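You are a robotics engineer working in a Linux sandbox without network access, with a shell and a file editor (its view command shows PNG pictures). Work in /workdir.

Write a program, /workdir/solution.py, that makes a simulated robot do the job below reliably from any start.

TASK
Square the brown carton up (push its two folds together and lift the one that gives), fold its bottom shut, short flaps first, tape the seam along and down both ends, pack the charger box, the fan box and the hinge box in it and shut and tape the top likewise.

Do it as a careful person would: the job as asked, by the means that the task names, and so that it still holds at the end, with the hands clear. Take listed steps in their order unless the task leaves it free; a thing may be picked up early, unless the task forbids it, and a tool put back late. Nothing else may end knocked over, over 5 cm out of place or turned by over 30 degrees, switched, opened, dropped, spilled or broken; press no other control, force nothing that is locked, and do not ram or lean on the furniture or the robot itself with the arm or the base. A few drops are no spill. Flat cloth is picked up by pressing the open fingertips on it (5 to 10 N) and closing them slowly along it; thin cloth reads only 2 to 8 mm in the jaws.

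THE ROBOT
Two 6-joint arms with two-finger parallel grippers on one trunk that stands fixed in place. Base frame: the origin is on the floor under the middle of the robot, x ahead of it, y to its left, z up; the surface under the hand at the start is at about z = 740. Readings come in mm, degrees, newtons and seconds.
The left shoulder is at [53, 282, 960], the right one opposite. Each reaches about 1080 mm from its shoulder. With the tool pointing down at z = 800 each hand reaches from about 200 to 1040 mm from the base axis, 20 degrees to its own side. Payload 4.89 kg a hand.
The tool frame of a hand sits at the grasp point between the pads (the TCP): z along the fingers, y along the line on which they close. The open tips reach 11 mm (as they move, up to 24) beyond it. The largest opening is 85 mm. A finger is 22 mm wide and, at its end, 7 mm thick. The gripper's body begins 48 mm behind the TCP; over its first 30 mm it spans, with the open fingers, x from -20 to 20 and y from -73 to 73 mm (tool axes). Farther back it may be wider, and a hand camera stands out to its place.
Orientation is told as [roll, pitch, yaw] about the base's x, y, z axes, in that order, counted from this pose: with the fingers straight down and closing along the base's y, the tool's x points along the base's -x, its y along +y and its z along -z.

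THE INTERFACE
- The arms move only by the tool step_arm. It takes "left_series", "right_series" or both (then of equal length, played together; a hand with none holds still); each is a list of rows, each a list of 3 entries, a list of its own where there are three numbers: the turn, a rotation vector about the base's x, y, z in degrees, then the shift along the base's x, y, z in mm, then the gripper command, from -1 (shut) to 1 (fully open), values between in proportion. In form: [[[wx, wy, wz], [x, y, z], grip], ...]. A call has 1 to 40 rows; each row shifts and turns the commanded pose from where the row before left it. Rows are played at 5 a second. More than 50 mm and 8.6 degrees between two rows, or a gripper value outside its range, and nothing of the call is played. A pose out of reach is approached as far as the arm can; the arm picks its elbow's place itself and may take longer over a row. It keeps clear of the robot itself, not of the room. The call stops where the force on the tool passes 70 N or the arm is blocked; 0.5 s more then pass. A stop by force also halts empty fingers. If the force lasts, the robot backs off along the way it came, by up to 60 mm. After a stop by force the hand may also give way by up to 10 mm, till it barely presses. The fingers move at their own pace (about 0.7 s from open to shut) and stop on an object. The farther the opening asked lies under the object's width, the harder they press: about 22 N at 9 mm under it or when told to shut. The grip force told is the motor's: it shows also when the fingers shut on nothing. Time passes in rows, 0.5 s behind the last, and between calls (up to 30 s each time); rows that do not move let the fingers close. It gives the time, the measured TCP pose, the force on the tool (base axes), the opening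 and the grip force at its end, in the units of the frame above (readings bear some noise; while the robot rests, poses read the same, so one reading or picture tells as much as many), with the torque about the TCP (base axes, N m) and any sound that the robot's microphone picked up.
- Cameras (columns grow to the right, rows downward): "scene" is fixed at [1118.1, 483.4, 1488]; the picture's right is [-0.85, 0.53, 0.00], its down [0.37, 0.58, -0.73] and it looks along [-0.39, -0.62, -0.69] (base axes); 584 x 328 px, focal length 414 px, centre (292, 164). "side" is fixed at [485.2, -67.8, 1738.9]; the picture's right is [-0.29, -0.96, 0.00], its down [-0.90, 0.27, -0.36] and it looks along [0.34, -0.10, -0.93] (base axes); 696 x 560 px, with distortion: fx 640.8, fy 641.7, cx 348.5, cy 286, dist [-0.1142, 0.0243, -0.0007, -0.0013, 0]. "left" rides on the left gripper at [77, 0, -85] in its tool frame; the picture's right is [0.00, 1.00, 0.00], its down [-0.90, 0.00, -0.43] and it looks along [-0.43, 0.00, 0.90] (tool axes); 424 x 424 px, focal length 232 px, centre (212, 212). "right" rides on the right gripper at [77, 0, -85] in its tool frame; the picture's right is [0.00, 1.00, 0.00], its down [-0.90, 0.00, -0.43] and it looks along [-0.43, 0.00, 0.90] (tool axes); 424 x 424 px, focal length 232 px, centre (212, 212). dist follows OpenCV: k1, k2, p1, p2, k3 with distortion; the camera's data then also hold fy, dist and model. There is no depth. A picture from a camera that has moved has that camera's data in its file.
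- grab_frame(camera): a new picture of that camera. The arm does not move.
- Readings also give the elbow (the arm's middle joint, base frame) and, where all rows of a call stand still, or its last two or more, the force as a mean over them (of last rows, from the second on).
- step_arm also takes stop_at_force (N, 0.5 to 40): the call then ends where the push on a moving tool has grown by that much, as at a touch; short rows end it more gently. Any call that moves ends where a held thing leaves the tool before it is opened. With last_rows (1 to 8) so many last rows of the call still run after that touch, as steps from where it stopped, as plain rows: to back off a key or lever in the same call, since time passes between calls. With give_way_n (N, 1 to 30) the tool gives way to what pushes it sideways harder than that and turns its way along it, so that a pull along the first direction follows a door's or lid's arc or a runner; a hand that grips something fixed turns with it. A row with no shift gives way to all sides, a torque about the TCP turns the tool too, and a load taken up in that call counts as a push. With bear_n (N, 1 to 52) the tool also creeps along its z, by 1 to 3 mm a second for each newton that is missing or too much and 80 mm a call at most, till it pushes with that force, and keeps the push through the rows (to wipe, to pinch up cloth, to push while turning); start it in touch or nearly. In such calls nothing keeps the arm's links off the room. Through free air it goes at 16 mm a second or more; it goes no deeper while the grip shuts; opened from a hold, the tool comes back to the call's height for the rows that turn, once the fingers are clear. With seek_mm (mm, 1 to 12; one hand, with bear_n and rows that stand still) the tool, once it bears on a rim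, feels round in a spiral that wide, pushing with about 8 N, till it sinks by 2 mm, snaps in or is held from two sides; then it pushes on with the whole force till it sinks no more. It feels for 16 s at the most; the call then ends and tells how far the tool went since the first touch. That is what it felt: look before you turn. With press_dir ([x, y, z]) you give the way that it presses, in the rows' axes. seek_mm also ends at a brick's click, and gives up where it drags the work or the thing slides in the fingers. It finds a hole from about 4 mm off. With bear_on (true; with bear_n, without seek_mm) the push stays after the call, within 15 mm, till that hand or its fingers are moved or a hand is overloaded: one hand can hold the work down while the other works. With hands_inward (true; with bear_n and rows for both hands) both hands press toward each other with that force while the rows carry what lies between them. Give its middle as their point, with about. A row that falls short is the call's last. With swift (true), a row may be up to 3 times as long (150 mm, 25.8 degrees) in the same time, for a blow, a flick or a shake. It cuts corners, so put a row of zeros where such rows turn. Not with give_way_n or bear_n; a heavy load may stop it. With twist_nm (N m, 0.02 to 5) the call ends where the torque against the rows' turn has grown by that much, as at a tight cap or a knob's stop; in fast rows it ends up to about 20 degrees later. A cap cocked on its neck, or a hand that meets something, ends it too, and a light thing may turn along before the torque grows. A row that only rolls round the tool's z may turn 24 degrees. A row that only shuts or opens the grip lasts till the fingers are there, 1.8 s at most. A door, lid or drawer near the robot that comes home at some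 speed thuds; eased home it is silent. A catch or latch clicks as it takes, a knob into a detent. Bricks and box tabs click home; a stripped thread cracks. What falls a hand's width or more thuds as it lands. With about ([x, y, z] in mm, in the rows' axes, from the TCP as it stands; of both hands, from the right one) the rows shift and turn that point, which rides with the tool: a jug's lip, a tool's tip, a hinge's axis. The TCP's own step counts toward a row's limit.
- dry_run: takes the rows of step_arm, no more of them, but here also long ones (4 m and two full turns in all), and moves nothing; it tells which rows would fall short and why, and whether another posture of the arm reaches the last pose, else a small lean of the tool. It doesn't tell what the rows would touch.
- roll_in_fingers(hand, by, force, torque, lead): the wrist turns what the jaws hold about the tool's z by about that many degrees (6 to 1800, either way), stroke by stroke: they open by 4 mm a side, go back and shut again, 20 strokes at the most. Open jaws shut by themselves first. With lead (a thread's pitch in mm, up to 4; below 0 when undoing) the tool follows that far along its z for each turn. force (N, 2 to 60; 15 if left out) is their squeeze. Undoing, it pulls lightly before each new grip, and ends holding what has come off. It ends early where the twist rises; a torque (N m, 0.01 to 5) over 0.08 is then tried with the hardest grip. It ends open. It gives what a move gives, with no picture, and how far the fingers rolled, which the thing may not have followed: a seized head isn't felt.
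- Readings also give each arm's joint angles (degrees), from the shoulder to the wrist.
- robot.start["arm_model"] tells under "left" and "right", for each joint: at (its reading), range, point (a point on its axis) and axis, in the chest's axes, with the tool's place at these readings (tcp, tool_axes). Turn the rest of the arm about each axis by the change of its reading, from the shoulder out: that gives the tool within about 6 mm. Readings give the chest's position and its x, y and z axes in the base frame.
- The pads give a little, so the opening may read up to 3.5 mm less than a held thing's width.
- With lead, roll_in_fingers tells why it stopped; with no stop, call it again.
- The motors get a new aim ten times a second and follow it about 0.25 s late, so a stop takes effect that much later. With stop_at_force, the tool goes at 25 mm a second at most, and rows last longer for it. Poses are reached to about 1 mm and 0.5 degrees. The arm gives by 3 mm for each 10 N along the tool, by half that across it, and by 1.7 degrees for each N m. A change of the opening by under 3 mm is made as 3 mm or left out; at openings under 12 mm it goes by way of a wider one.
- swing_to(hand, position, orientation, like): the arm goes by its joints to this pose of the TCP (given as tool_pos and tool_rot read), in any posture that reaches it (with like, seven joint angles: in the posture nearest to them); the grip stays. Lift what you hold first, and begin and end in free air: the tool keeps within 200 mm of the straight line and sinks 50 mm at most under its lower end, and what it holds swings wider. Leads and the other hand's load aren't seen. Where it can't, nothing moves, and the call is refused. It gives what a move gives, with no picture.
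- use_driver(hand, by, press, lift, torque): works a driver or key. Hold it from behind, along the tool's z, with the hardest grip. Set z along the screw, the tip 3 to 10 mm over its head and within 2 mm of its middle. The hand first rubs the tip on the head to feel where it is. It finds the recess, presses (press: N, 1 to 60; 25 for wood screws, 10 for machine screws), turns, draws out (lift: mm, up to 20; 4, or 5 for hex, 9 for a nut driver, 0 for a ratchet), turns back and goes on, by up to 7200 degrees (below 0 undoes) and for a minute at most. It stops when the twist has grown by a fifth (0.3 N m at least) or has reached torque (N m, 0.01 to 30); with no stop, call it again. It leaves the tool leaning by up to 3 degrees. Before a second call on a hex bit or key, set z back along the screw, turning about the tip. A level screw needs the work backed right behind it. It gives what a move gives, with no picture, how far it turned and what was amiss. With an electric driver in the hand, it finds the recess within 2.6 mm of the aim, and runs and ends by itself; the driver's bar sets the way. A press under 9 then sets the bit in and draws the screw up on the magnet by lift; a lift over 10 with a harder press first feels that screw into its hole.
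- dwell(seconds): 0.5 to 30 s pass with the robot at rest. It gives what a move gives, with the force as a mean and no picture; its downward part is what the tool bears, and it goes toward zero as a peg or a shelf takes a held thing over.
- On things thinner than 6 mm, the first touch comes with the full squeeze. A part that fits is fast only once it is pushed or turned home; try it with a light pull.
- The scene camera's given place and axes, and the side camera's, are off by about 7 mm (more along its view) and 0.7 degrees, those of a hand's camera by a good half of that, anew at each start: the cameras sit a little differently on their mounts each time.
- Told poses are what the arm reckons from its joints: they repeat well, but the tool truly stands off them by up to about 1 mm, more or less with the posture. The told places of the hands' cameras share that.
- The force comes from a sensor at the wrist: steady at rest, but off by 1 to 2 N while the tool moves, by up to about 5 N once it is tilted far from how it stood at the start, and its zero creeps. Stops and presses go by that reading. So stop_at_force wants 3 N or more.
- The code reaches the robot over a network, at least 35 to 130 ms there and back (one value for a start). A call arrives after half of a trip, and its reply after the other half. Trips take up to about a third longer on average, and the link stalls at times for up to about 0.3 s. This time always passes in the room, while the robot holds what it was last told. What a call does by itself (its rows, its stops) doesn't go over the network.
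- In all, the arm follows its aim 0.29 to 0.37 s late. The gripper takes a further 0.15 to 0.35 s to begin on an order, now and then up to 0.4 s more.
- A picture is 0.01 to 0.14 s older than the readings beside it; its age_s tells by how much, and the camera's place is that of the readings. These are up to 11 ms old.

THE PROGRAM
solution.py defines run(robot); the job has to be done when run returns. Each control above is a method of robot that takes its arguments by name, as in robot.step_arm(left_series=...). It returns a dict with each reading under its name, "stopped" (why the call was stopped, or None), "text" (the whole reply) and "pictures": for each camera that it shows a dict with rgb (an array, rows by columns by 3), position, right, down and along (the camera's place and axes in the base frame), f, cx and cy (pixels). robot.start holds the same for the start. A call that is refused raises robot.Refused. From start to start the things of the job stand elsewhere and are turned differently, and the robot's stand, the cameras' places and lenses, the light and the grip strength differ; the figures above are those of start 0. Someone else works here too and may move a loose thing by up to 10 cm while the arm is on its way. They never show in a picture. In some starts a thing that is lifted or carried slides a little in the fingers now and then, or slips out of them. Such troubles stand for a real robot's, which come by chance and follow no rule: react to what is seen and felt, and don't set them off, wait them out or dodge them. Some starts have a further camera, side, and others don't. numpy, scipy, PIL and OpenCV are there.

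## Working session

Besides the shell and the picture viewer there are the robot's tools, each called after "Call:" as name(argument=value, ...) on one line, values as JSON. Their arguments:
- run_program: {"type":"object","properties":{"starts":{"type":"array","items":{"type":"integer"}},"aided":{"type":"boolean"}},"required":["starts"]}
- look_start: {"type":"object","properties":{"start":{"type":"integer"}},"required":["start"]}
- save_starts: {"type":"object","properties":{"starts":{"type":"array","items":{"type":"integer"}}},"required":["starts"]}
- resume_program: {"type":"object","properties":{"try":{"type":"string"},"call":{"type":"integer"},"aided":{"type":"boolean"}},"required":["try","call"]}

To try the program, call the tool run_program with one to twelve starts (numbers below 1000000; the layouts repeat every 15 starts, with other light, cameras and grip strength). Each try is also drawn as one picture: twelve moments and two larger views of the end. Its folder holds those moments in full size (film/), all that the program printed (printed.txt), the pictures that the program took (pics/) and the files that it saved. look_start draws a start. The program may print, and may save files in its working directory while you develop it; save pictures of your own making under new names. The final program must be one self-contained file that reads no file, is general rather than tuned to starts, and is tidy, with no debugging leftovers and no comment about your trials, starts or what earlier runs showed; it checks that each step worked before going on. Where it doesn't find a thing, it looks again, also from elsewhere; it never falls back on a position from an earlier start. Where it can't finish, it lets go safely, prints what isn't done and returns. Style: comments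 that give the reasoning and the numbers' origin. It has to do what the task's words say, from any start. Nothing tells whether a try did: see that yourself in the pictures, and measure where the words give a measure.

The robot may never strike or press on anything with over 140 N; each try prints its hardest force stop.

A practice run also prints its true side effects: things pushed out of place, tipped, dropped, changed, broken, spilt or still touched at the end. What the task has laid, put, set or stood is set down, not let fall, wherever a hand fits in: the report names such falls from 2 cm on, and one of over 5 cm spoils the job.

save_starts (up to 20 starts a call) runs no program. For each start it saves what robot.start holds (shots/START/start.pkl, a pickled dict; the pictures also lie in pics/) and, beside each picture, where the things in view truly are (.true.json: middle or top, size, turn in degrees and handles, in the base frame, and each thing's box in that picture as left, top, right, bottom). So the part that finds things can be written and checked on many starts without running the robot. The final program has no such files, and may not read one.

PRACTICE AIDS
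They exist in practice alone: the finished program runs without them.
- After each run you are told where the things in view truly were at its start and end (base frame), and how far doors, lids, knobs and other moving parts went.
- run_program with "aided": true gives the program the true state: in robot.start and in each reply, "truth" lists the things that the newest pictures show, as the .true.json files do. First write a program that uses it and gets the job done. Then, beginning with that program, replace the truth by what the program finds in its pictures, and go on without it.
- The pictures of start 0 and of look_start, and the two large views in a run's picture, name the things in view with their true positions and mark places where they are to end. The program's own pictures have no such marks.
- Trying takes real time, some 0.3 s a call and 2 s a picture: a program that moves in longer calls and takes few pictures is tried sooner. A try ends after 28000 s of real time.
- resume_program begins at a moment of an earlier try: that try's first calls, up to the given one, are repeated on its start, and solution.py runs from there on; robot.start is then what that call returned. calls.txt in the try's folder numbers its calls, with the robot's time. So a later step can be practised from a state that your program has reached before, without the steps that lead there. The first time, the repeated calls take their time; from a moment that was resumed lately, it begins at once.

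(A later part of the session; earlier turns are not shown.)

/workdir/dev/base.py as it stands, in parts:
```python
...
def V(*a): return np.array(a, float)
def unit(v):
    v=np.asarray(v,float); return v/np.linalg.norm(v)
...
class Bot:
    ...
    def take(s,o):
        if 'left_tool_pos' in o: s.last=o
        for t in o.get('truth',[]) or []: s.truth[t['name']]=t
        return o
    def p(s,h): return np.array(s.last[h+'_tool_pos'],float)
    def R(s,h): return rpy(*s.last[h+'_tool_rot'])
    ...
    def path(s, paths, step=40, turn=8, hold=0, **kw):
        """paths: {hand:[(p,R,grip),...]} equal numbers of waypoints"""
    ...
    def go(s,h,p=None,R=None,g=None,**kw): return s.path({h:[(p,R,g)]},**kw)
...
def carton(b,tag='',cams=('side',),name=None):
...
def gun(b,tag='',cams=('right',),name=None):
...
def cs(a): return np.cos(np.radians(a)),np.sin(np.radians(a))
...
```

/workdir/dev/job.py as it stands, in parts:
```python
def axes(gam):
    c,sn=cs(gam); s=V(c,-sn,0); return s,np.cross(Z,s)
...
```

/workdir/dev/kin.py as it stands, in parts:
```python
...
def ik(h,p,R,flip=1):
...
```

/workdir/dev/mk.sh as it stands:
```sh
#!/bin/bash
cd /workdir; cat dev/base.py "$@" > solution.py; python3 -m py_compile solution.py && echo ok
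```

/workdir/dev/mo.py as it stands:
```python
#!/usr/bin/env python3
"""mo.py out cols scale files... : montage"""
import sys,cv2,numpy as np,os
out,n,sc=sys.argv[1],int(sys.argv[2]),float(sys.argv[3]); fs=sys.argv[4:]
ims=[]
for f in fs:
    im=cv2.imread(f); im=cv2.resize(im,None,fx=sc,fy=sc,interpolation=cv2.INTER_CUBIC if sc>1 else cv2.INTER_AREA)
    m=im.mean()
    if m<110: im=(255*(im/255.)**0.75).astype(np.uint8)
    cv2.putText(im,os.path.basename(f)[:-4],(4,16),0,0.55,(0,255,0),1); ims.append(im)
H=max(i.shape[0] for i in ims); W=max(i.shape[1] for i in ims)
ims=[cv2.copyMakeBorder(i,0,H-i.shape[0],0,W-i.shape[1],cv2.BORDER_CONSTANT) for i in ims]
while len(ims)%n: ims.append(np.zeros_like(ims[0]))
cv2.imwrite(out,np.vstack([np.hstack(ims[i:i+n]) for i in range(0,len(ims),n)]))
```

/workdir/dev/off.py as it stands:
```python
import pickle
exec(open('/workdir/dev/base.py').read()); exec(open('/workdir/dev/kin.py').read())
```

```bash
cd /workdir && ls runs/025_start0 runs/025_start0/pics | head -80; cat runs/025_start0/printed.txt | cut -c1-260 | head -60; ls tmp | head -50
```

```text
runs/025_start0:
calls.txt
film
film.png
g0_right.json
g0_right.png
g0_scene.json
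g0_scene.png
g0_side.json
g0_side.png
g1_right.json
g1_right.png
g2_right.json
g2_right.png
g3_right.json
g3_right.png
g4_right.json
g4_right.png
g4_scene.json
g4_scene.png
g4_side.json
g4_side.png
pics
printed.txt
solution.py

runs/025_start0/pics:
140_side.json
140_side.png
142_right.json
142_right.png
143_side.json
143_side.png
150_right.json
150_right.png
151_side.json
151_side.png
152_scene.json
152_scene.png
155_right.json
155_right.png
156_side.json
156_side.png
157_scene.json
157_scene.png
161_right.json
161_right.png
165_side.json
165_side.png
166_right.json
166_right.png
169_side.json
169_side.png
170_right.json
170_right.png
174_side.json
174_side.png
175_right.json
175_right.png
178_side.json
178_side.png
179_scene.json
179_scene.png
180_right.json
180_right.png
  <lift> t=252.8 hd(tool)[-22.1   0.1 -22.5] c(tool)[ 42.2 -17.   45.7] yaw5.0 tilt12 z[849.0, 968.0] | p [751.9, -594.2, 922.3] F [-0.4, -1.2, -3.3] M [0.08, 0.32, 0.13] gap 22.0 21.6 
  <ready> t=260.5 hd(tool)[-22.8  -1.  -21.8] c(tool)[ 40.5 -18.1  46.1] yaw100.0 tilt92 z[814.0, 1147.0] | p [795.2, -476.9, 1044.7] F [-2.3, -0.5, -3.6] M [0.07, -0.22, -0.07] gap 22.0 21.7 
   mean air [-2.3, -0.4, -3.8] [0.05, -0.22, -0.09] L [0.5, -3.6, 12.3]
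  <touch> t=266.3 hd(tool)[-22.8  -0.1 -21.5] c(tool)[ 40.8 -18.   46.3] yaw100.0 tilt92 z[815.0, 1147.0] | p [789.6, -453.8, 1045.2] F [-2.9, -1.2, -2.9] M [-0.28, -0.29, -0.18] gap 22.0 21.8 stopped in row 12 (right hand): the force on the tool changed by as
e 114.83685172508491
   mean press [-0.8, -6.6, -2.3] [-1.08, -0.6, -0.25] L [-1.8, 0.3, 10.9]
  <press> t=269.7 c[657.0, -265.0, 866.0] yaw-75.0 tilt90 kbf=87 ktf=1 kw=89 fbf=88 ftf=1 lbf=90 ltf=0 lw=91 rbf=90 rw=91  | FL [-1.8, 0.3, 10.9] FR [-0.8, -6.6, -2.3] 
  <press> t=269.7 hd(tool)[-22.7   0.1 -22.3] c(tool)[ 41.1 -18.6  45.2] yaw100.0 tilt92 z[814.0, 1146.0] | p [787.3, -453.4, 1043.8] F [-0.8, -6.6, -2.3] M [-1.08, -0.6, -0.25] gap 22.4 21.9 
   mean up [-1.3, -6.3, -4.2] [-0.95, -0.54, -0.18] L [-2.3, 1.3, 10.6]
  <up> t=274.1 c[658.0, -265.0, 867.0] yaw-75.0 tilt90 kbf=87 ktf=1 kw=89 fbf=89 ftf=0 lbf=90 ltf=0 lw=91 rbf=90 rw=91  | FL [-2.3, 1.3, 10.6] FR [-1.3, -6.3, -4.2] 
  <up> t=274.1 hd(tool)[-22.6   0.6 -21.6] c(tool)[ 40.8 -19.3  45.8] yaw101.0 tilt92 z[863.0, 1195.0] | p [787.9, -453.1, 1093.2] F [-1.3, -6.3, -4.2] M [-0.95, -0.54, -0.18] gap 22.8 21.8 
   mean corner [-0.4, -4.6, -1.8] [-0.87, -0.47, -0.22] L [-1.4, 0.6, 10.1]
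  <corner> t=279.2 c[658.0, -265.0, 866.0] yaw-75.0 tilt90 kbf=87 ktf=1 kw=89 fbf=89 ftf=0 lbf=90 ltf=0 lw=91 rbf=90 rw=91  | FL [-1.4, 0.6, 10.1] FR [-0.4, -4.6, -1.8] 
  <corner> t=279.2 hd(tool)[-22.9   0.3 -21.9] c(tool)[ 40.8 -19.7  46. ] yaw93.0 tilt92 z[887.0, 1210.0] | p [778.4, -422.6, 1111.7] F [-0.4, -4.6, -1.8] M [-0.87, -0.47, -0.22] gap 22.8 21.4 
   mean top [1.4, -7.0, -2.1] [-1.2, -0.49, 0.2] L [-3.5, 3.4, 9.4]
  <top> t=285.0 c[654.0, -262.0, 866.0] yaw-77.0 tilt90 kbf=88 ktf=2 kw=88 fbf=89 ftf=0 lbf=90 ltf=0 lw=92 rbf=90 rw=92  | FL [-3.5, 3.4, 9.4] FR [1.4, -7.0, -2.1] 
  <top> t=285.0 hd(tool)[-22.4   7.4 -16.3] c(tool)[ 41.4 -36.4  39.1] yaw-94.0 tilt79 z[897.0, 1232.0] | p [754.2, -328.0, 1120.8] F [1.4, -7.0, -2.1] M [-1.2, -0.49, 0.2] gap 35.2 20.5 
a.png
b.png
k.py
m_left.png
m_right.png
m_scene.png
m_side.png
mont.py
tt.py
```

View /workdir/start0/pics/000_side.png

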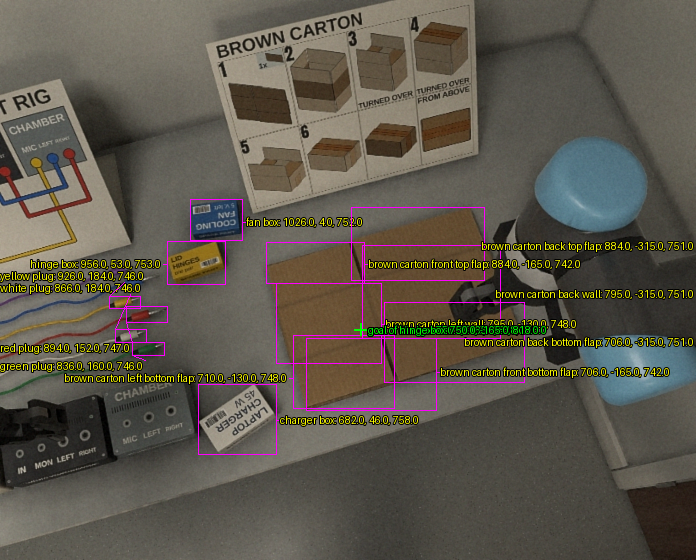

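```bash
cd /workdir && python3 dev/mo.py tmp/a.png 2 1.6 runs/025_start0/g0_right.png runs/025_start0/g1_right.png runs/025_start0/g2_right.png runs/025_start0/g4_right.png; python3 dev/mo.py tmp/b.png 1 2 runs/025_start0/g0_scene.png runs/025_start0/g4_scene.png
```

```text
(no output)
```

View /workdir/tmp/a.png

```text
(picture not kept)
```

View /workdir/tmp/b.png

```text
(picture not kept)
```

```bash
cd /workdir; for r in 003 004 005 006 007 008 009 010; do echo $r $(ls runs/${r}_start0/*.png | xargs -n1 basename | tr '\n' ' '); done
```

```text
003 film.png g0.png g1.png g2.png g3.png g4.png g5.png
004 film.png h0.png h1.png h2.png h3.png h4.png h5.png h6.png
005 film.png g0.png g1.png s0_side.png s15_scene.png s30_scene.png s45_scene.png s60_scene.png s75_scene.png s90_scene.png sb_scene.png
006 a0_right.png a20_right.png a40_right.png a60_right.png a80_right.png b0_right.png b0_scene.png b1_right.png b1_scene.png film.png
007 a0_right.png a20_right.png a40_right.png a60_right.png a80_right.png b0_right.png b0_scene.png b1_right.png b1_scene.png film.png
008 a0_right.png a1_right.png b0_right.png b0_scene.png b1_left.png film.png
009 c0_left.png c0_right.png c1_left.png c1_right.png c2_left.png c2_right.png c3_left.png c3_right.png c4_left.png c4_right.png c5_left.png c5_right.png c6_left.png c6_right.png film.png
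010 c20_left.png c40_left.png c75_left.png d20.png d40.png d75.png film.png
```

```bash
cd /workdir && python3 dev/mo.py tmp/a.png 3 1.25 runs/004_start0/h[0-6].png runs/009_start0/c1_left.png runs/010_start0/c40_left.png
```

```text
(no output)
```

View /workdir/tmp/a.png

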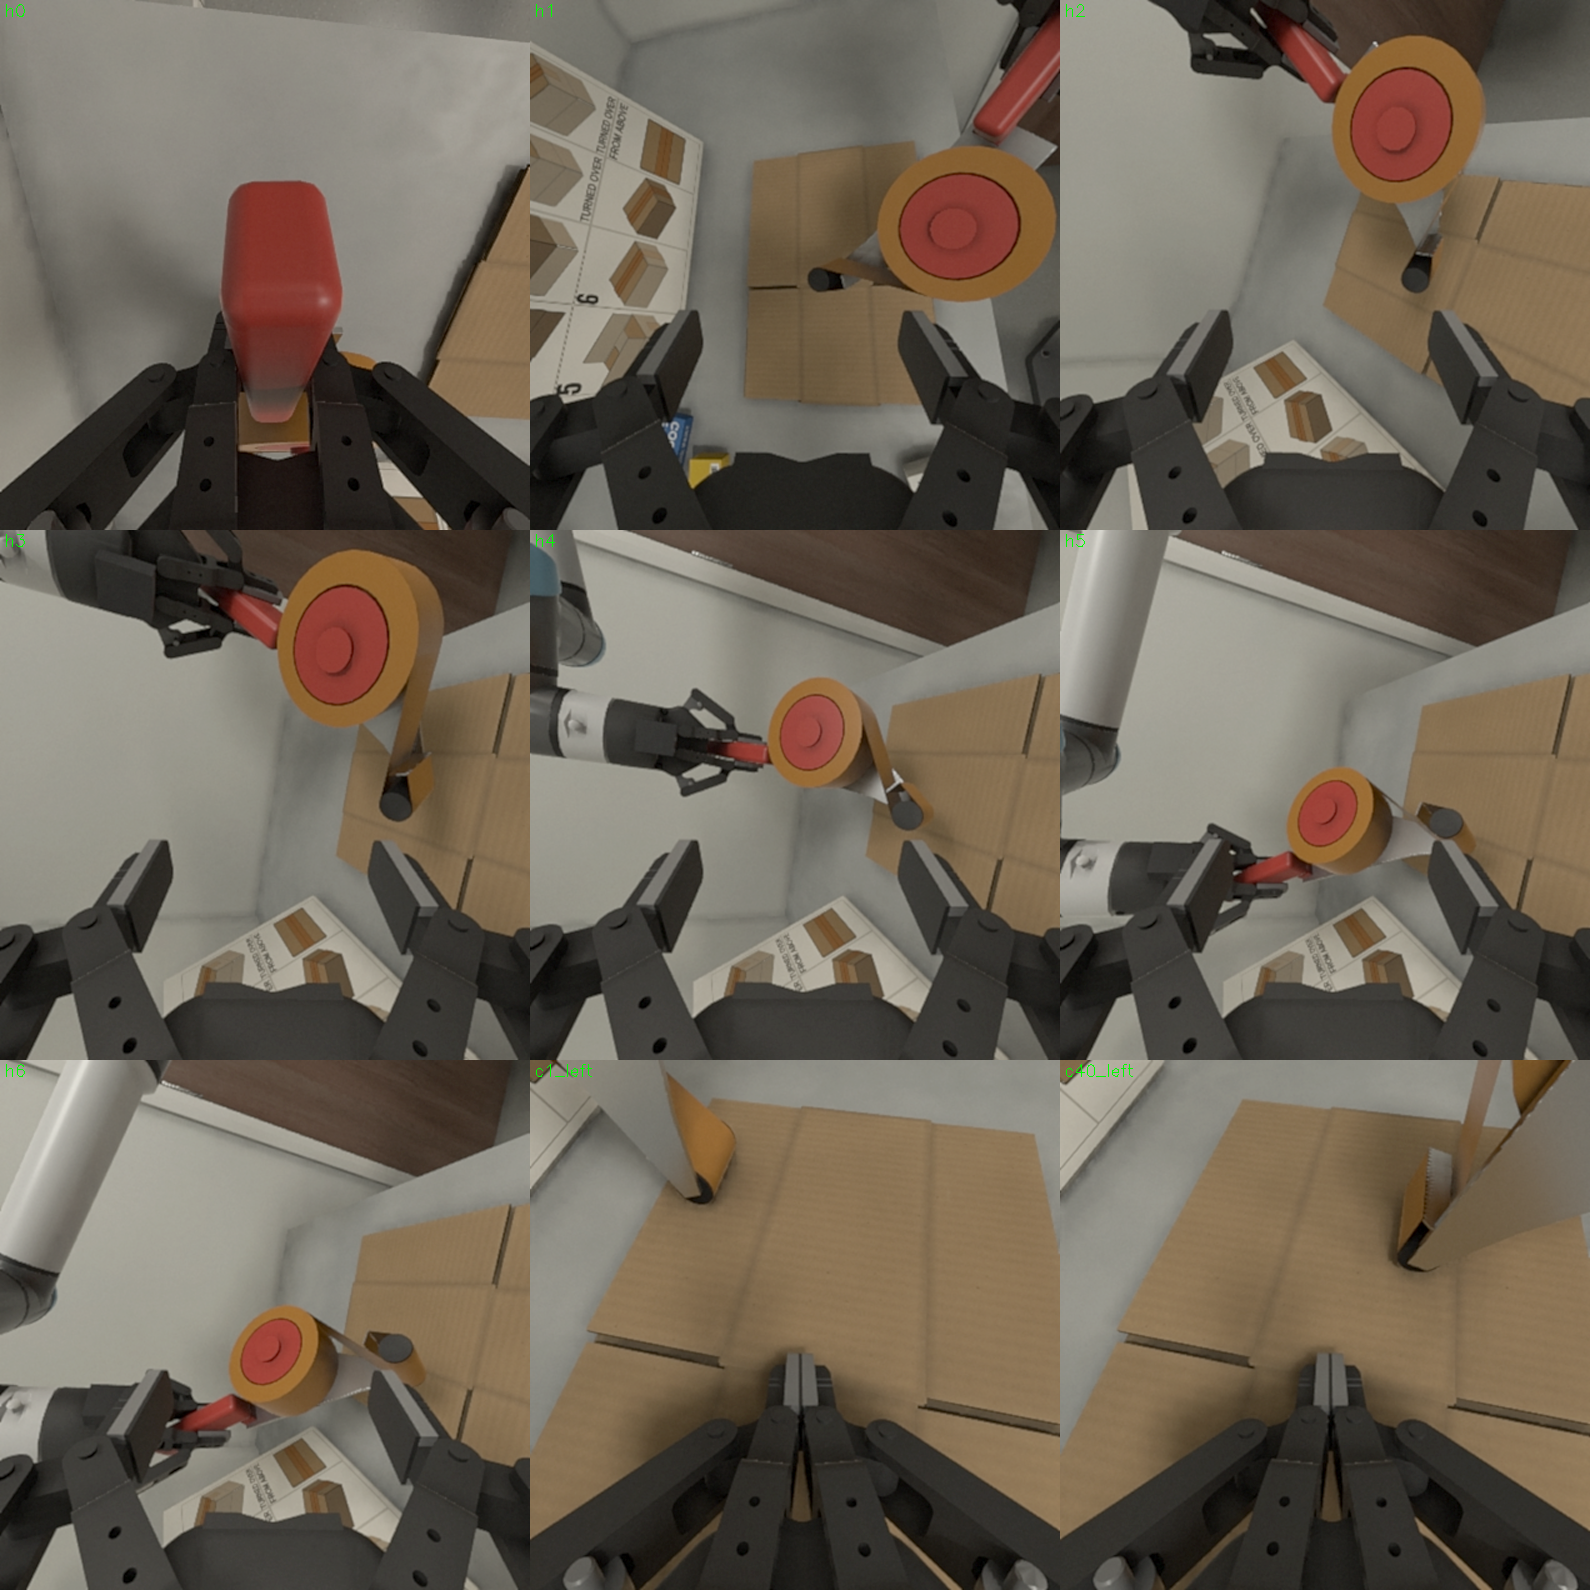

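```bash
cd /workdir && python3 dev/mo.py tmp/a.png 3 1.25 runs/003_start0/g[0-5].png; ls runs/003_start0 runs/003_start0/pics; grep -h -A25 '"red tape gun"' shots/0/pics/*.true.json | tr -d ' \n' | cut -c1-700; echo; python3 - <<'E'
import json,glob
for f in sorted(glob.glob('/workdir/shots/*/pics/*.true.json')):
    d=json.load(open(f))
    L=d if isinstance(d,list) else d.get('things',d)
    for t in L:
        if 'gun' in t['name']: print(f.split('/')[3],f.split('/')[-1],{k:v for k,v in t.items() if k not in('name','box')}); break
E
```

```text
runs/003_start0:
calls.txt
film
film.png
g0.json
g0.png
g1.json
g1.png
g2.json
g2.png
g3.json
g3.png
g4.json
g4.png
g5.json
g5.png
pics
printed.txt
solution.py

runs/003_start0/pics:
000_left.json
000_left.png
000_right.json
000_right.png
000_scene.json
000_scene.png
000_side.json
000_side.png
002_right.json
002_right.png
004_right.json
004_right.png
006_right.json
006_right.png
009_right.json
009_right.png
011_right.json
011_right.png
013_right.json
013_right.png

6 000_left.true.json {'centre': [789.0, -579.0, 769.0], 'size': [307.0, 125.0, 58.0], 'yaw': 7.0, 'tilt': 0, 'foot_top_z': [740.0, 798.0], 'handles': [[699.0, -608.0, 769.0]]}
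6 000_right.true.json {'centre': [789.0, -579.0, 769.0], 'size': [307.0, 125.0, 58.0], 'yaw': 7.0, 'tilt': 0, 'foot_top_z': [740.0, 798.0], 'handles': [[699.0, -608.0, 769.0]]}
6 000_scene.true.json {'centre': [789.0, -579.0, 769.0], 'size': [307.0, 125.0, 58.0], 'yaw': 7.0, 'tilt': 0, 'foot_top_z': [740.0, 798.0], 'handles': [[699.0, -608.0, 769.0]]}
6 000_side.true.json {'centre': [789.0, -579.0, 769.0], 'size': [307.0, 125.0, 58.0], 'yaw': 7.0, 'tilt': 0, 'foot_top_z': [740.0, 798.0], 'handles': [[699.0, -608.0, 769.0]]}
8 000_left.true.json {'centre': [866.0, -613.0, 769.0], 'size': [307.0, 125.0, 58.0], 'yaw': 25.0, 'tilt': 0, 'foot_top_z': [740.0, 798.0], 'handles': [[789.0, -668.0, 769.0]]}
8 000_right.true.json {'centre': [866.0, -613.0, 769.0], 'size': [307.0, 125.0, 58.0], 'yaw': 25.0, 'tilt': 0, 'foot_top_z': [740.0, 798.0], 'handles': [[789.0, -668.0, 769.0]]}
8 000_scene.true.json {'centre': [866.0, -613.0, 769.0], 'size': [307.0, 125.0, 58.0], 'yaw': 25.0, 'tilt': 0, 'foot_top_z': [740.0, 798.0], 'handles': [[789.0, -668.0, 769.0]]}
8 000_side.true.json {'centre': [866.0, -613.0, 769.0], 'size': [307.0, 125.0, 58.0], 'yaw': 25.0, 'tilt': 0, 'foot_top_z': [740.0, 798.0], 'handles': [[789.0, -668.0, 769.0]]}
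```

View /workdir/tmp/a.png

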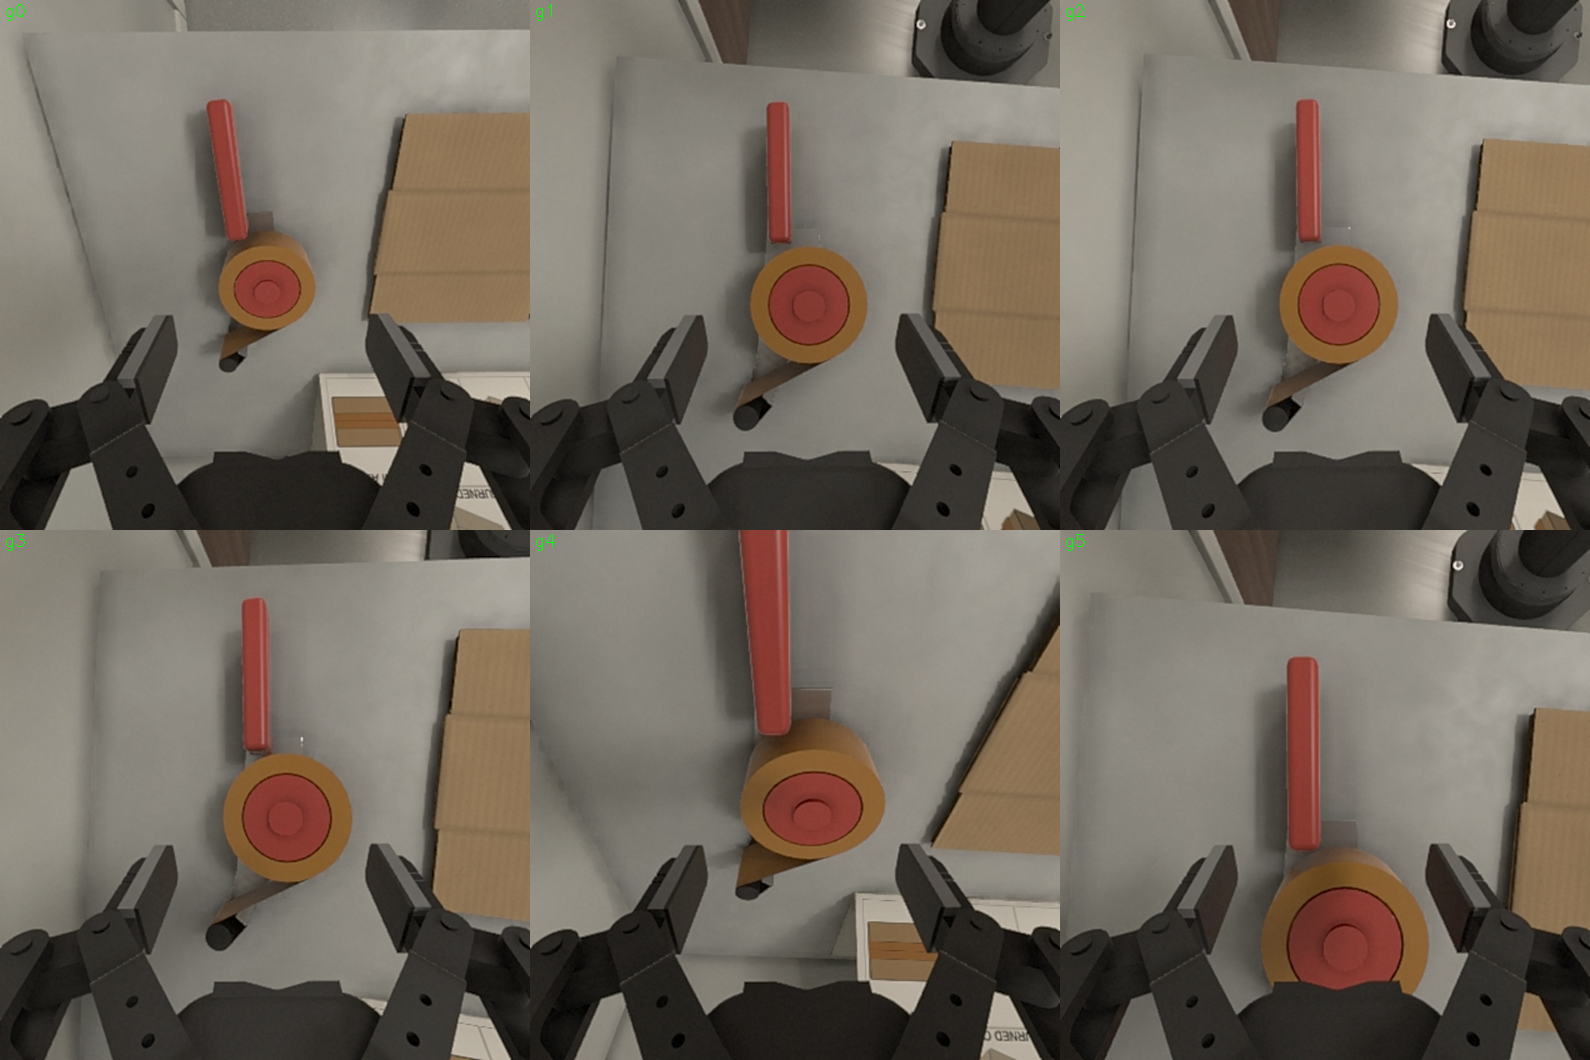

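```bash
cd /workdir && sed -n '118,132p' runs/025_start0/calls.txt | cut -c1-200; cat > dev/gunlib.py <<'E'
Z=V(0,0,1)
ROLLER=V(235.4,-33.7,0)
def gunpose(roller,m,phi):
    """gun frame (origin handle centre; columns u,w,z) for roller centre, travel direction m, handle elevation phi"""
    a=np.radians(phi); u=-(np.cos(a)*m+np.sin(a)*Z); w=-np.sin(a)*m+np.cos(a)*Z
    Gm=np.column_stack([u,w,np.cross(u,w)]); return roller-Gm@ROLLER,Gm
def inhand(b):
    T=b.truth['red tape gun']; R=b.R('right'); p=b.p('right'); hd=R.T@(V(*T['handles'][0])-p); c=R.T@(V(*T['centre'])-p)
    u=c-hd; u[1]=0; u=unit(u); w=V(0,-1,0); return V(hd[0],0,hd[2]),np.column_stack([u,w,np.cross(u,w)])
def mkH(psi,hd=(-22.7,0,-22)):
    c,sn=cs(psi); u=V(sn,0,c); w=V(0,-1,0); return V(*hd),np.column_stack([u,w,np.cross(u,w)])
def tool(H,roller,m,phi):
    o,Gm=gunpose(roller,m,phi); R=Gm@H[1].T; return o-R@H[0],R
def roller_now(b,H): return b.p('right')+b.R('right')@(H[0]+H[1]@ROLLER)
def mean(b,tag,s=1.0):
    o=b.take(b.r.dwell(seconds=s)); print('   mean',tag,o['right_ft_force'],o['right_torque'],'L',o['left_ft_force'])
E
cat > tmp/k.py <<'E'
exec(open('/workdir/dev/off.py').read()); exec(open('/workdir/dev/gunlib.py').read()); exec(open('/workdir/dev/job.py').read())
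H=mkH(43)
for C in (V(732,-245,919.7),V(760,-300,919.7),V(760,-300,845.3)):
  print('C',C)
  for gam in (90,75,60,45,30,15,0,-15):
    s,a=axes(gam); out=[]
    for e,dz,phis in ((124,-55,(180,165,150,135,120)),(113,11,(135,110,90)),(-113,11,(90,60,30)),(-124,-55,(45,30,15,0))):
        out.append(' '.join(f"{phi}" if ik('right',*tool(H,C+s*e+Z*dz,-s,phi)) is not None else '---' for phi in phis))
    print(gam,' | '.join(out))
E
python3 tmp/k.py
```

```text
118 247.9 s step_arm
119 250.1 s step_arm
120 252.8 s step_arm
121 252.8 s grab_frame
122 252.9 s grab_frame
123 253.0 s grab_frame
124 259.3 s step_arm
125 260.5 s step_arm
126 260.6 s grab_frame
127 260.6 s grab_frame
128 260.8 s grab_frame
129 262.3 s dwell
130 263.2 s step_arm
131 266.3 s step_arm
132 266.4 s grab_frame
C [ 732.  -245.   919.7]
90 180 165 150 135 120 | 135 110 90 | 90 60 30 | 45 30 15 ---
75 180 165 150 135 120 | 135 110 90 | 90 60 30 | 45 30 15 0
60 --- 165 150 135 120 | 135 110 90 | 90 60 30 | 45 30 15 0
45 --- --- --- 135 120 | 135 110 90 | 90 60 30 | 45 30 15 0
30 --- --- --- --- --- | --- 110 90 | 90 60 30 | 45 30 15 ---
15 --- --- --- --- --- | --- --- 90 | 90 60 30 | 45 30 --- 0
0 --- --- --- --- --- | --- --- 90 | 90 60 30 | 45 30 --- ---
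-15 --- --- --- --- --- | --- --- --- | 90 60 30 | 45 30 15 0
C [ 760.  -300.   919.7]
90 180 165 150 135 120 | 135 110 90 | 90 60 30 | 45 30 15 ---
75 180 165 150 135 120 | 135 110 90 | 90 60 30 | 45 30 15 0
60 --- --- 150 135 120 | 135 110 90 | 90 60 30 | 45 30 15 0
45 --- --- --- --- 120 | --- 110 90 | 90 60 30 | 45 30 15 0
30 --- --- --- --- --- | --- --- 90 | 90 60 30 | 45 30 15 ---
15 --- --- --- --- --- | --- --- 90 | 90 60 30 | 45 30 --- 0
0 --- --- --- --- --- | --- --- --- | 90 60 30 | 45 30 --- 0
-15 --- --- --- --- --- | --- --- --- | 90 60 30 | --- 30 15 0
C [ 760.  -300.   845.3]
90 180 165 150 135 120 | 135 110 90 | 90 60 30 | 45 30 15 ---
75 180 165 150 135 120 | 135 110 90 | 90 60 30 | 45 30 15 0
60 --- --- 150 135 120 | 135 110 90 | 90 60 30 | 45 30 15 0
45 --- --- --- --- 120 | --- 110 90 | 90 60 30 | 45 30 15 0
30 --- --- --- --- --- | --- 110 90 | 90 60 30 | 45 30 --- ---
15 --- --- --- --- --- | --- --- 90 | 90 60 30 | 45 30 15 0
0 --- --- --- --- --- | --- --- 90 | 90 60 30 | 45 30 --- 0
-15 --- --- --- --- --- | --- --- --- | 90 60 30 | --- 30 15 0
```

```bash
cd /workdir && cat > dev/m.py <<'E'
def run(robot):
    b=Bot(robot); b.grip['left']=1; b.grip['right']=-1
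    H=mkH(43); C=V(732,-245,919.7); gam=75; s,a=axes(gam); m=-s
    P=lambda e,dz,phi:tool(H,C+s*e+Z*dz,m,phi)
    def rep(tag,name=None,cams=('right',)):
        o=b.take(b.r.dwell(seconds=0.6)); r=roller_now(b,H)-C; f=b.f('right')
        print(f"{tag}: roller s{r@s:.1f} a{r@a:.1f} z{r[2]:.1f} F s{f@s:.1f} a{f@a:.1f} z{f[2]:.1f} M",o['right_torque'],'gap',o['right_finger_gap'],'L',o['left_ft_force'])
        if name: gun(b,tag,cams=cams,name=name)
    b.go('left',b.c('left')-Z*5)
    b.path({'right':[P(140,-55,130),P(135,-55,155)]}); rep('air','a0')
    b.go('right',*P(105,-55,155),step=2,stop_at_force=4); rep('touch')
    e=(roller_now(b,H)-C)@s
    for d in (2,4): b.go('right',*P(e-d,-55,155)); rep(f'press{d}')
    rep('p','a1')
    b.go('right',*P(e-4,-30,155),step=4); rep('up1')
    b.go('right',*P(e-4,-8,155),step=4); rep('up2','a2',('right','scene'))
    r=9
    for t in (0,30,60,90):
        b.go('right',*P(e-13+r*cs(t)[0],r*cs(t)[1],155-t*0.6),step=3,turn=4); rep(f'c{t}')
    rep('corner','a3',('right','scene'))
    b.go('right',*P(80,r,100),step=4); rep('top1')
    b.go('right',*P(30,r,100),step=4); rep('top2','a4',('right','scene','side')); carton(b,'top')
E
dev/mk.sh dev/kin.py dev/gunlib.py dev/job.py dev/m.py
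```

```text
ok
```

Call:
resume_program(try="025_start0", call=125, aided=true)

```text
start 0: the program ran to its end; ended at 310 s after 37 calls; force stops 0; side effects: carton back bottom is still touched; carton front bottom is still touched; tape gun is still touched; picture: runs/026_start0/film.png
truly, at the start (base frame, mm): brown carton middle [795.0, -165.0, 742.0], turned -90.0 degrees; charger box middle [682.0, 46.0, 758.0], turned 109.0 degrees; brown carton inside top [750.0, -165.0, 818.0], turned -90.0 degrees; fan box middle [1026.0, 4.0, 752.0], turned 82.0 degrees; hinge box middle [956.0, 53.0, 753.0], turned -87.0 degrees; brown carton back bottom flap middle [706.0, -315.0, 751.0], turned to 0.0 degrees (shut 90.0, open 0.0); brown carton back wall middle [795.0, -315.0, 751.0], turned to 178.0 degrees (shut 90.0, open 0.0); brown carton front bottom flap middle [706.0, -165.0, 742.0], turned to 0.0 degrees (shut 90.0, open 0.0); green plug middle [836.0, 160.0, 746.0], turned 1.0 degrees; brown carton left bottom flap middle [710.0, -130.0, 748.0], turned to 0.0 degrees (shut 90.0, open 0.0); white plug middle [866.0, 184.0, 746.0], turned 1.0 degrees; brown carton back top flap middle [884.0, -315.0, 751.0], turned to 0.0 degrees (shut 90.0, open 0.0); brown carton left wall middle [795.0, -130.0, 748.0], turned to 2.0 degrees (shut 90.0, open 0.0); red plug middle [894.0, 152.0, 747.0], turned 179.0 degrees; yellow plug middle [926.0, 184.0, 746.0], turned 1.0 degrees; brown carton front top flap middle [884.0, -165.0, 742.0], turned to 0.0 degrees (shut 90.0, open 0.0)
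truly, at the end (base frame, mm): brown carton middle [640.0, -209.0, 866.0], turned -74.0 degrees; charger box middle [687.0, 38.0, 758.0], turned 111.0 degrees; brown carton inside top [714.0, -188.0, 911.0], turned -74.0 degrees; fan box middle [1026.0, 4.0, 752.0], turned 82.0 degrees; hinge box middle [956.0, 53.0, 753.0], turned -87.0 degrees; brown carton back bottom flap middle [756.0, -177.0, 935.0], turned to 61.3 degrees (shut 90.0, open 0.0); brown carton front bottom flap middle [674.0, -200.0, 932.0], turned to 66.4 degrees (shut 90.0, open 0.0); brown carton left bottom flap middle [695.0, -117.0, 914.0], turned to 88.3 degrees (shut 90.0, open 0.0); brown carton right bottom flap middle [734.0, -259.0, 914.0], turned to 89.0 degrees (shut 90.0, open 0.0); red tape gun middle [760.0, -356.0, 1063.0], turned 118.0 degrees; brown carton back wall middle [789.0, -168.0, 866.0], turned to 90.1 degrees (shut 90.0, open 0.0); brown carton left wall middle [685.0, -81.0, 866.0], turned to 89.9 degrees (shut 90.0, open 0.0); brown carton right wall middle [745.0, -296.0, 866.0], turned to 89.9 degrees (shut 90.0, open 0.0); brown carton back top flap middle [788.0, -168.0, 778.0], turned to 1.0 degrees (shut 90.0, open 0.0); brown carton front top flap middle [641.0, -209.0, 778.0], turned to 0.7 degrees (shut 90.0, open 0.0); brown carton left top flap middle [685.0, -81.0, 782.0], turned to 0.2 degrees (shut 90.0, open 0.0)
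truly, parts that move: brown carton back bottom flap turns from 90 (shut) to 0 (open) degrees: 0 at the start, 0 to 90.3 on the way, 61.3 at the end; brown carton back wall turns from 90 (shut) to 0 (open) degrees: 178 at the start, 89.2 to 178 on the way, 90.1 at the end; brown carton front bottom flap turns from 90 (shut) to 0 (open) degrees: 0 at the start, 0 to 90.3 on the way, 66.4 at the end; brown carton left bottom flap turns from 90 (shut) to 0 (open) degrees: 0 at the start, 0 to 90 on the way, 88.3 at the end; brown carton back top flap turns from 90 (shut) to 0 (open) degrees: 0 at the start, 0 to 1.2 on the way, 1 at the end; brown carton left wall turns from 90 (shut) to 0 (open) degrees: 2 at the start, 2 to 90.8 on the way, 89.9 at the end; brown carton front top flap turns from 90 (shut) to 0 (open) degrees: 0 at the start, 0 to 0.8 on the way, 0.7 at the end; brown carton right bottom flap turns from 90 (shut) to 0 (open) degrees: 90 at the start, 89 to 90 on the way, 89 at the end
 -0.33, -0.47] gap 22.0 L [-0.7, 1.0, 7.2]
  <air> t=264.1 hd(tool)[-23.   -0.6 -22.5] c(tool)[ 41.1 -17.5  45.8] yaw106.0 tilt90 z[779.0, 1091.0] | p [807.6, -532.3, 992.5] F [-4.5, 0.3, -2.8] M [-0.22, -0.33, -0.47] gap 22.0 21.3 
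touch: roller s124.7 a-0.2 z-52.3 F s-2.8 a-3.5 z-3.3 M [-0.3, -0.34, -0.56] gap 22.0 L [-0.5, -0.5, 5.4]
press2: roller s123.3 a0.3 z-51.9 F s-0.7 a-3.9 z-3.1 M [-0.32, -0.33, -0.45] gap 22.0 L [-0.9, -0.3, 4.2]
press4: roller s121.4 a0.8 z-52.7 F s0.5 a-4.0 z-2.8 M [-0.41, -0.37, -0.47] gap 22.0 L [-1.9, 0.3, 3.2]
p: roller s121.4 a0.8 z-52.7 F s0.8 a-3.7 z-2.8 M [-0.42, -0.36, -0.45] gap 22.0 L [-1.4, -0.2, 3.6]
  <p> t=272.5 hd(tool)[-23.   -0.3 -22. ] c(tool)[ 40.5 -17.7  45.6] yaw106.0 tilt90 z[779.0, 1085.0] | p [809.0, -523.7, 987.7] F [-3.4, -1.7, -2.8] M [-0.42, -0.36, -0.45] gap 22.0 21.8 
up1: roller s117.8 a3.7 z-53.8 F s-1.9 a-3.0 z-3.5 M [-0.24, -0.3, -0.46] gap 22.0 L [-0.3, -0.6, 2.8]
up2: roller s110.6 a4.3 z-50.9 F s-2.2 a-4.3 z-3.5 M [-0.23, -0.37, -0.58] gap 22.0 L [-0.6, 0.6, 3.3]
  <up2> t=278.3 hd(tool)[-22.9  -0.5 -22.6] c(tool)[ 41.1 -18.4  45.7] yaw106.0 tilt91 z[777.0, 1080.0] | p [810.3, -516.5, 983.4] F [-4.7, 1.0, -3.5] M [-0.23, -0.37, -0.58] gap 22.0 22.0 
c0: roller s95.7 a6.1 z-45.8 F s-1.8 a-4.0 z-2.6 M [-0.29, -0.29, -0.52] gap 22.0 L [-1.1, 0.2, 2.5]
c30: roller s113.3 a1.2 z0.3 F s-1.3 a-4.1 z-2.4 M [-0.28, -0.28, -0.48] gap 22.0 L [-1.7, -1.2, 3.2]
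c60: roller s114.8 a1.6 z7.5 F s-1.1 a-3.1 z-2.6 M [-0.16, -0.23, -0.28] gap 22.0 L [-0.8, -0.7, 2.1]
c90: roller s111.3 a-0.5 z9.9 F s-0.1 a-2.2 z-3.5 M [0.11, -0.19, -0.02] gap 22.0 L [-0.7, -0.9, 2.2]
corner: roller s111.3 a-0.6 z10.0 F s0.1 a-1.9 z-3.7 M [0.14, -0.18, -0.01] gap 22.0 L [-0.9, -0.9, 2.0]
  <corner> t=301.7 hd(tool)[-23.   -0.5 -22.2] c(tool)[ 41.1 -18.   45.7] yaw107.0 tilt90 z[896.0, 1222.0] | p [777.6, -423.9, 1122.8] F [-1.8, -0.6, -3.7] M [0.14, -0.18, -0.01] gap 22.0 22.2 
top1: roller s81.1 a0.4 z8.4 F s0.9 a-1.9 z-3.9 M [-0.12, -0.36, -0.05] gap 22.0 L [-2.3, -1.4, 3.1]
top2: roller s41.0 a0.4 z9.7 F s8.3 a-2.3 z1.2 M [-1.08, -0.55, -0.01] gap 23.6 L [-1.1, 2.2, 4.0]
  <top2> t=309.9 hd(tool)[-23.4   1.2 -21.2] c(tool)[ 41.2 -20.7  45.4] yaw118.0 tilt89 z[904.0, 1222.0] | p [755.8, -344.6, 1126.6] F [-0.1, -8.6, 1.2] M [-1.08, -0.55, -0.01] gap 23.6 21.8 
  <top> t=309.9 c[640.0, -209.0, 866.0] yaw-74.0 tilt90 kbf=61 ktf=1 kw=90 fbf=66 ftf=1 lbf=88 ltf=0 lw=90 rbf=89 rw=90  | FL [-1.1, 2.2, 4.0] FR [-0.1, -8.6, 1.2]
```

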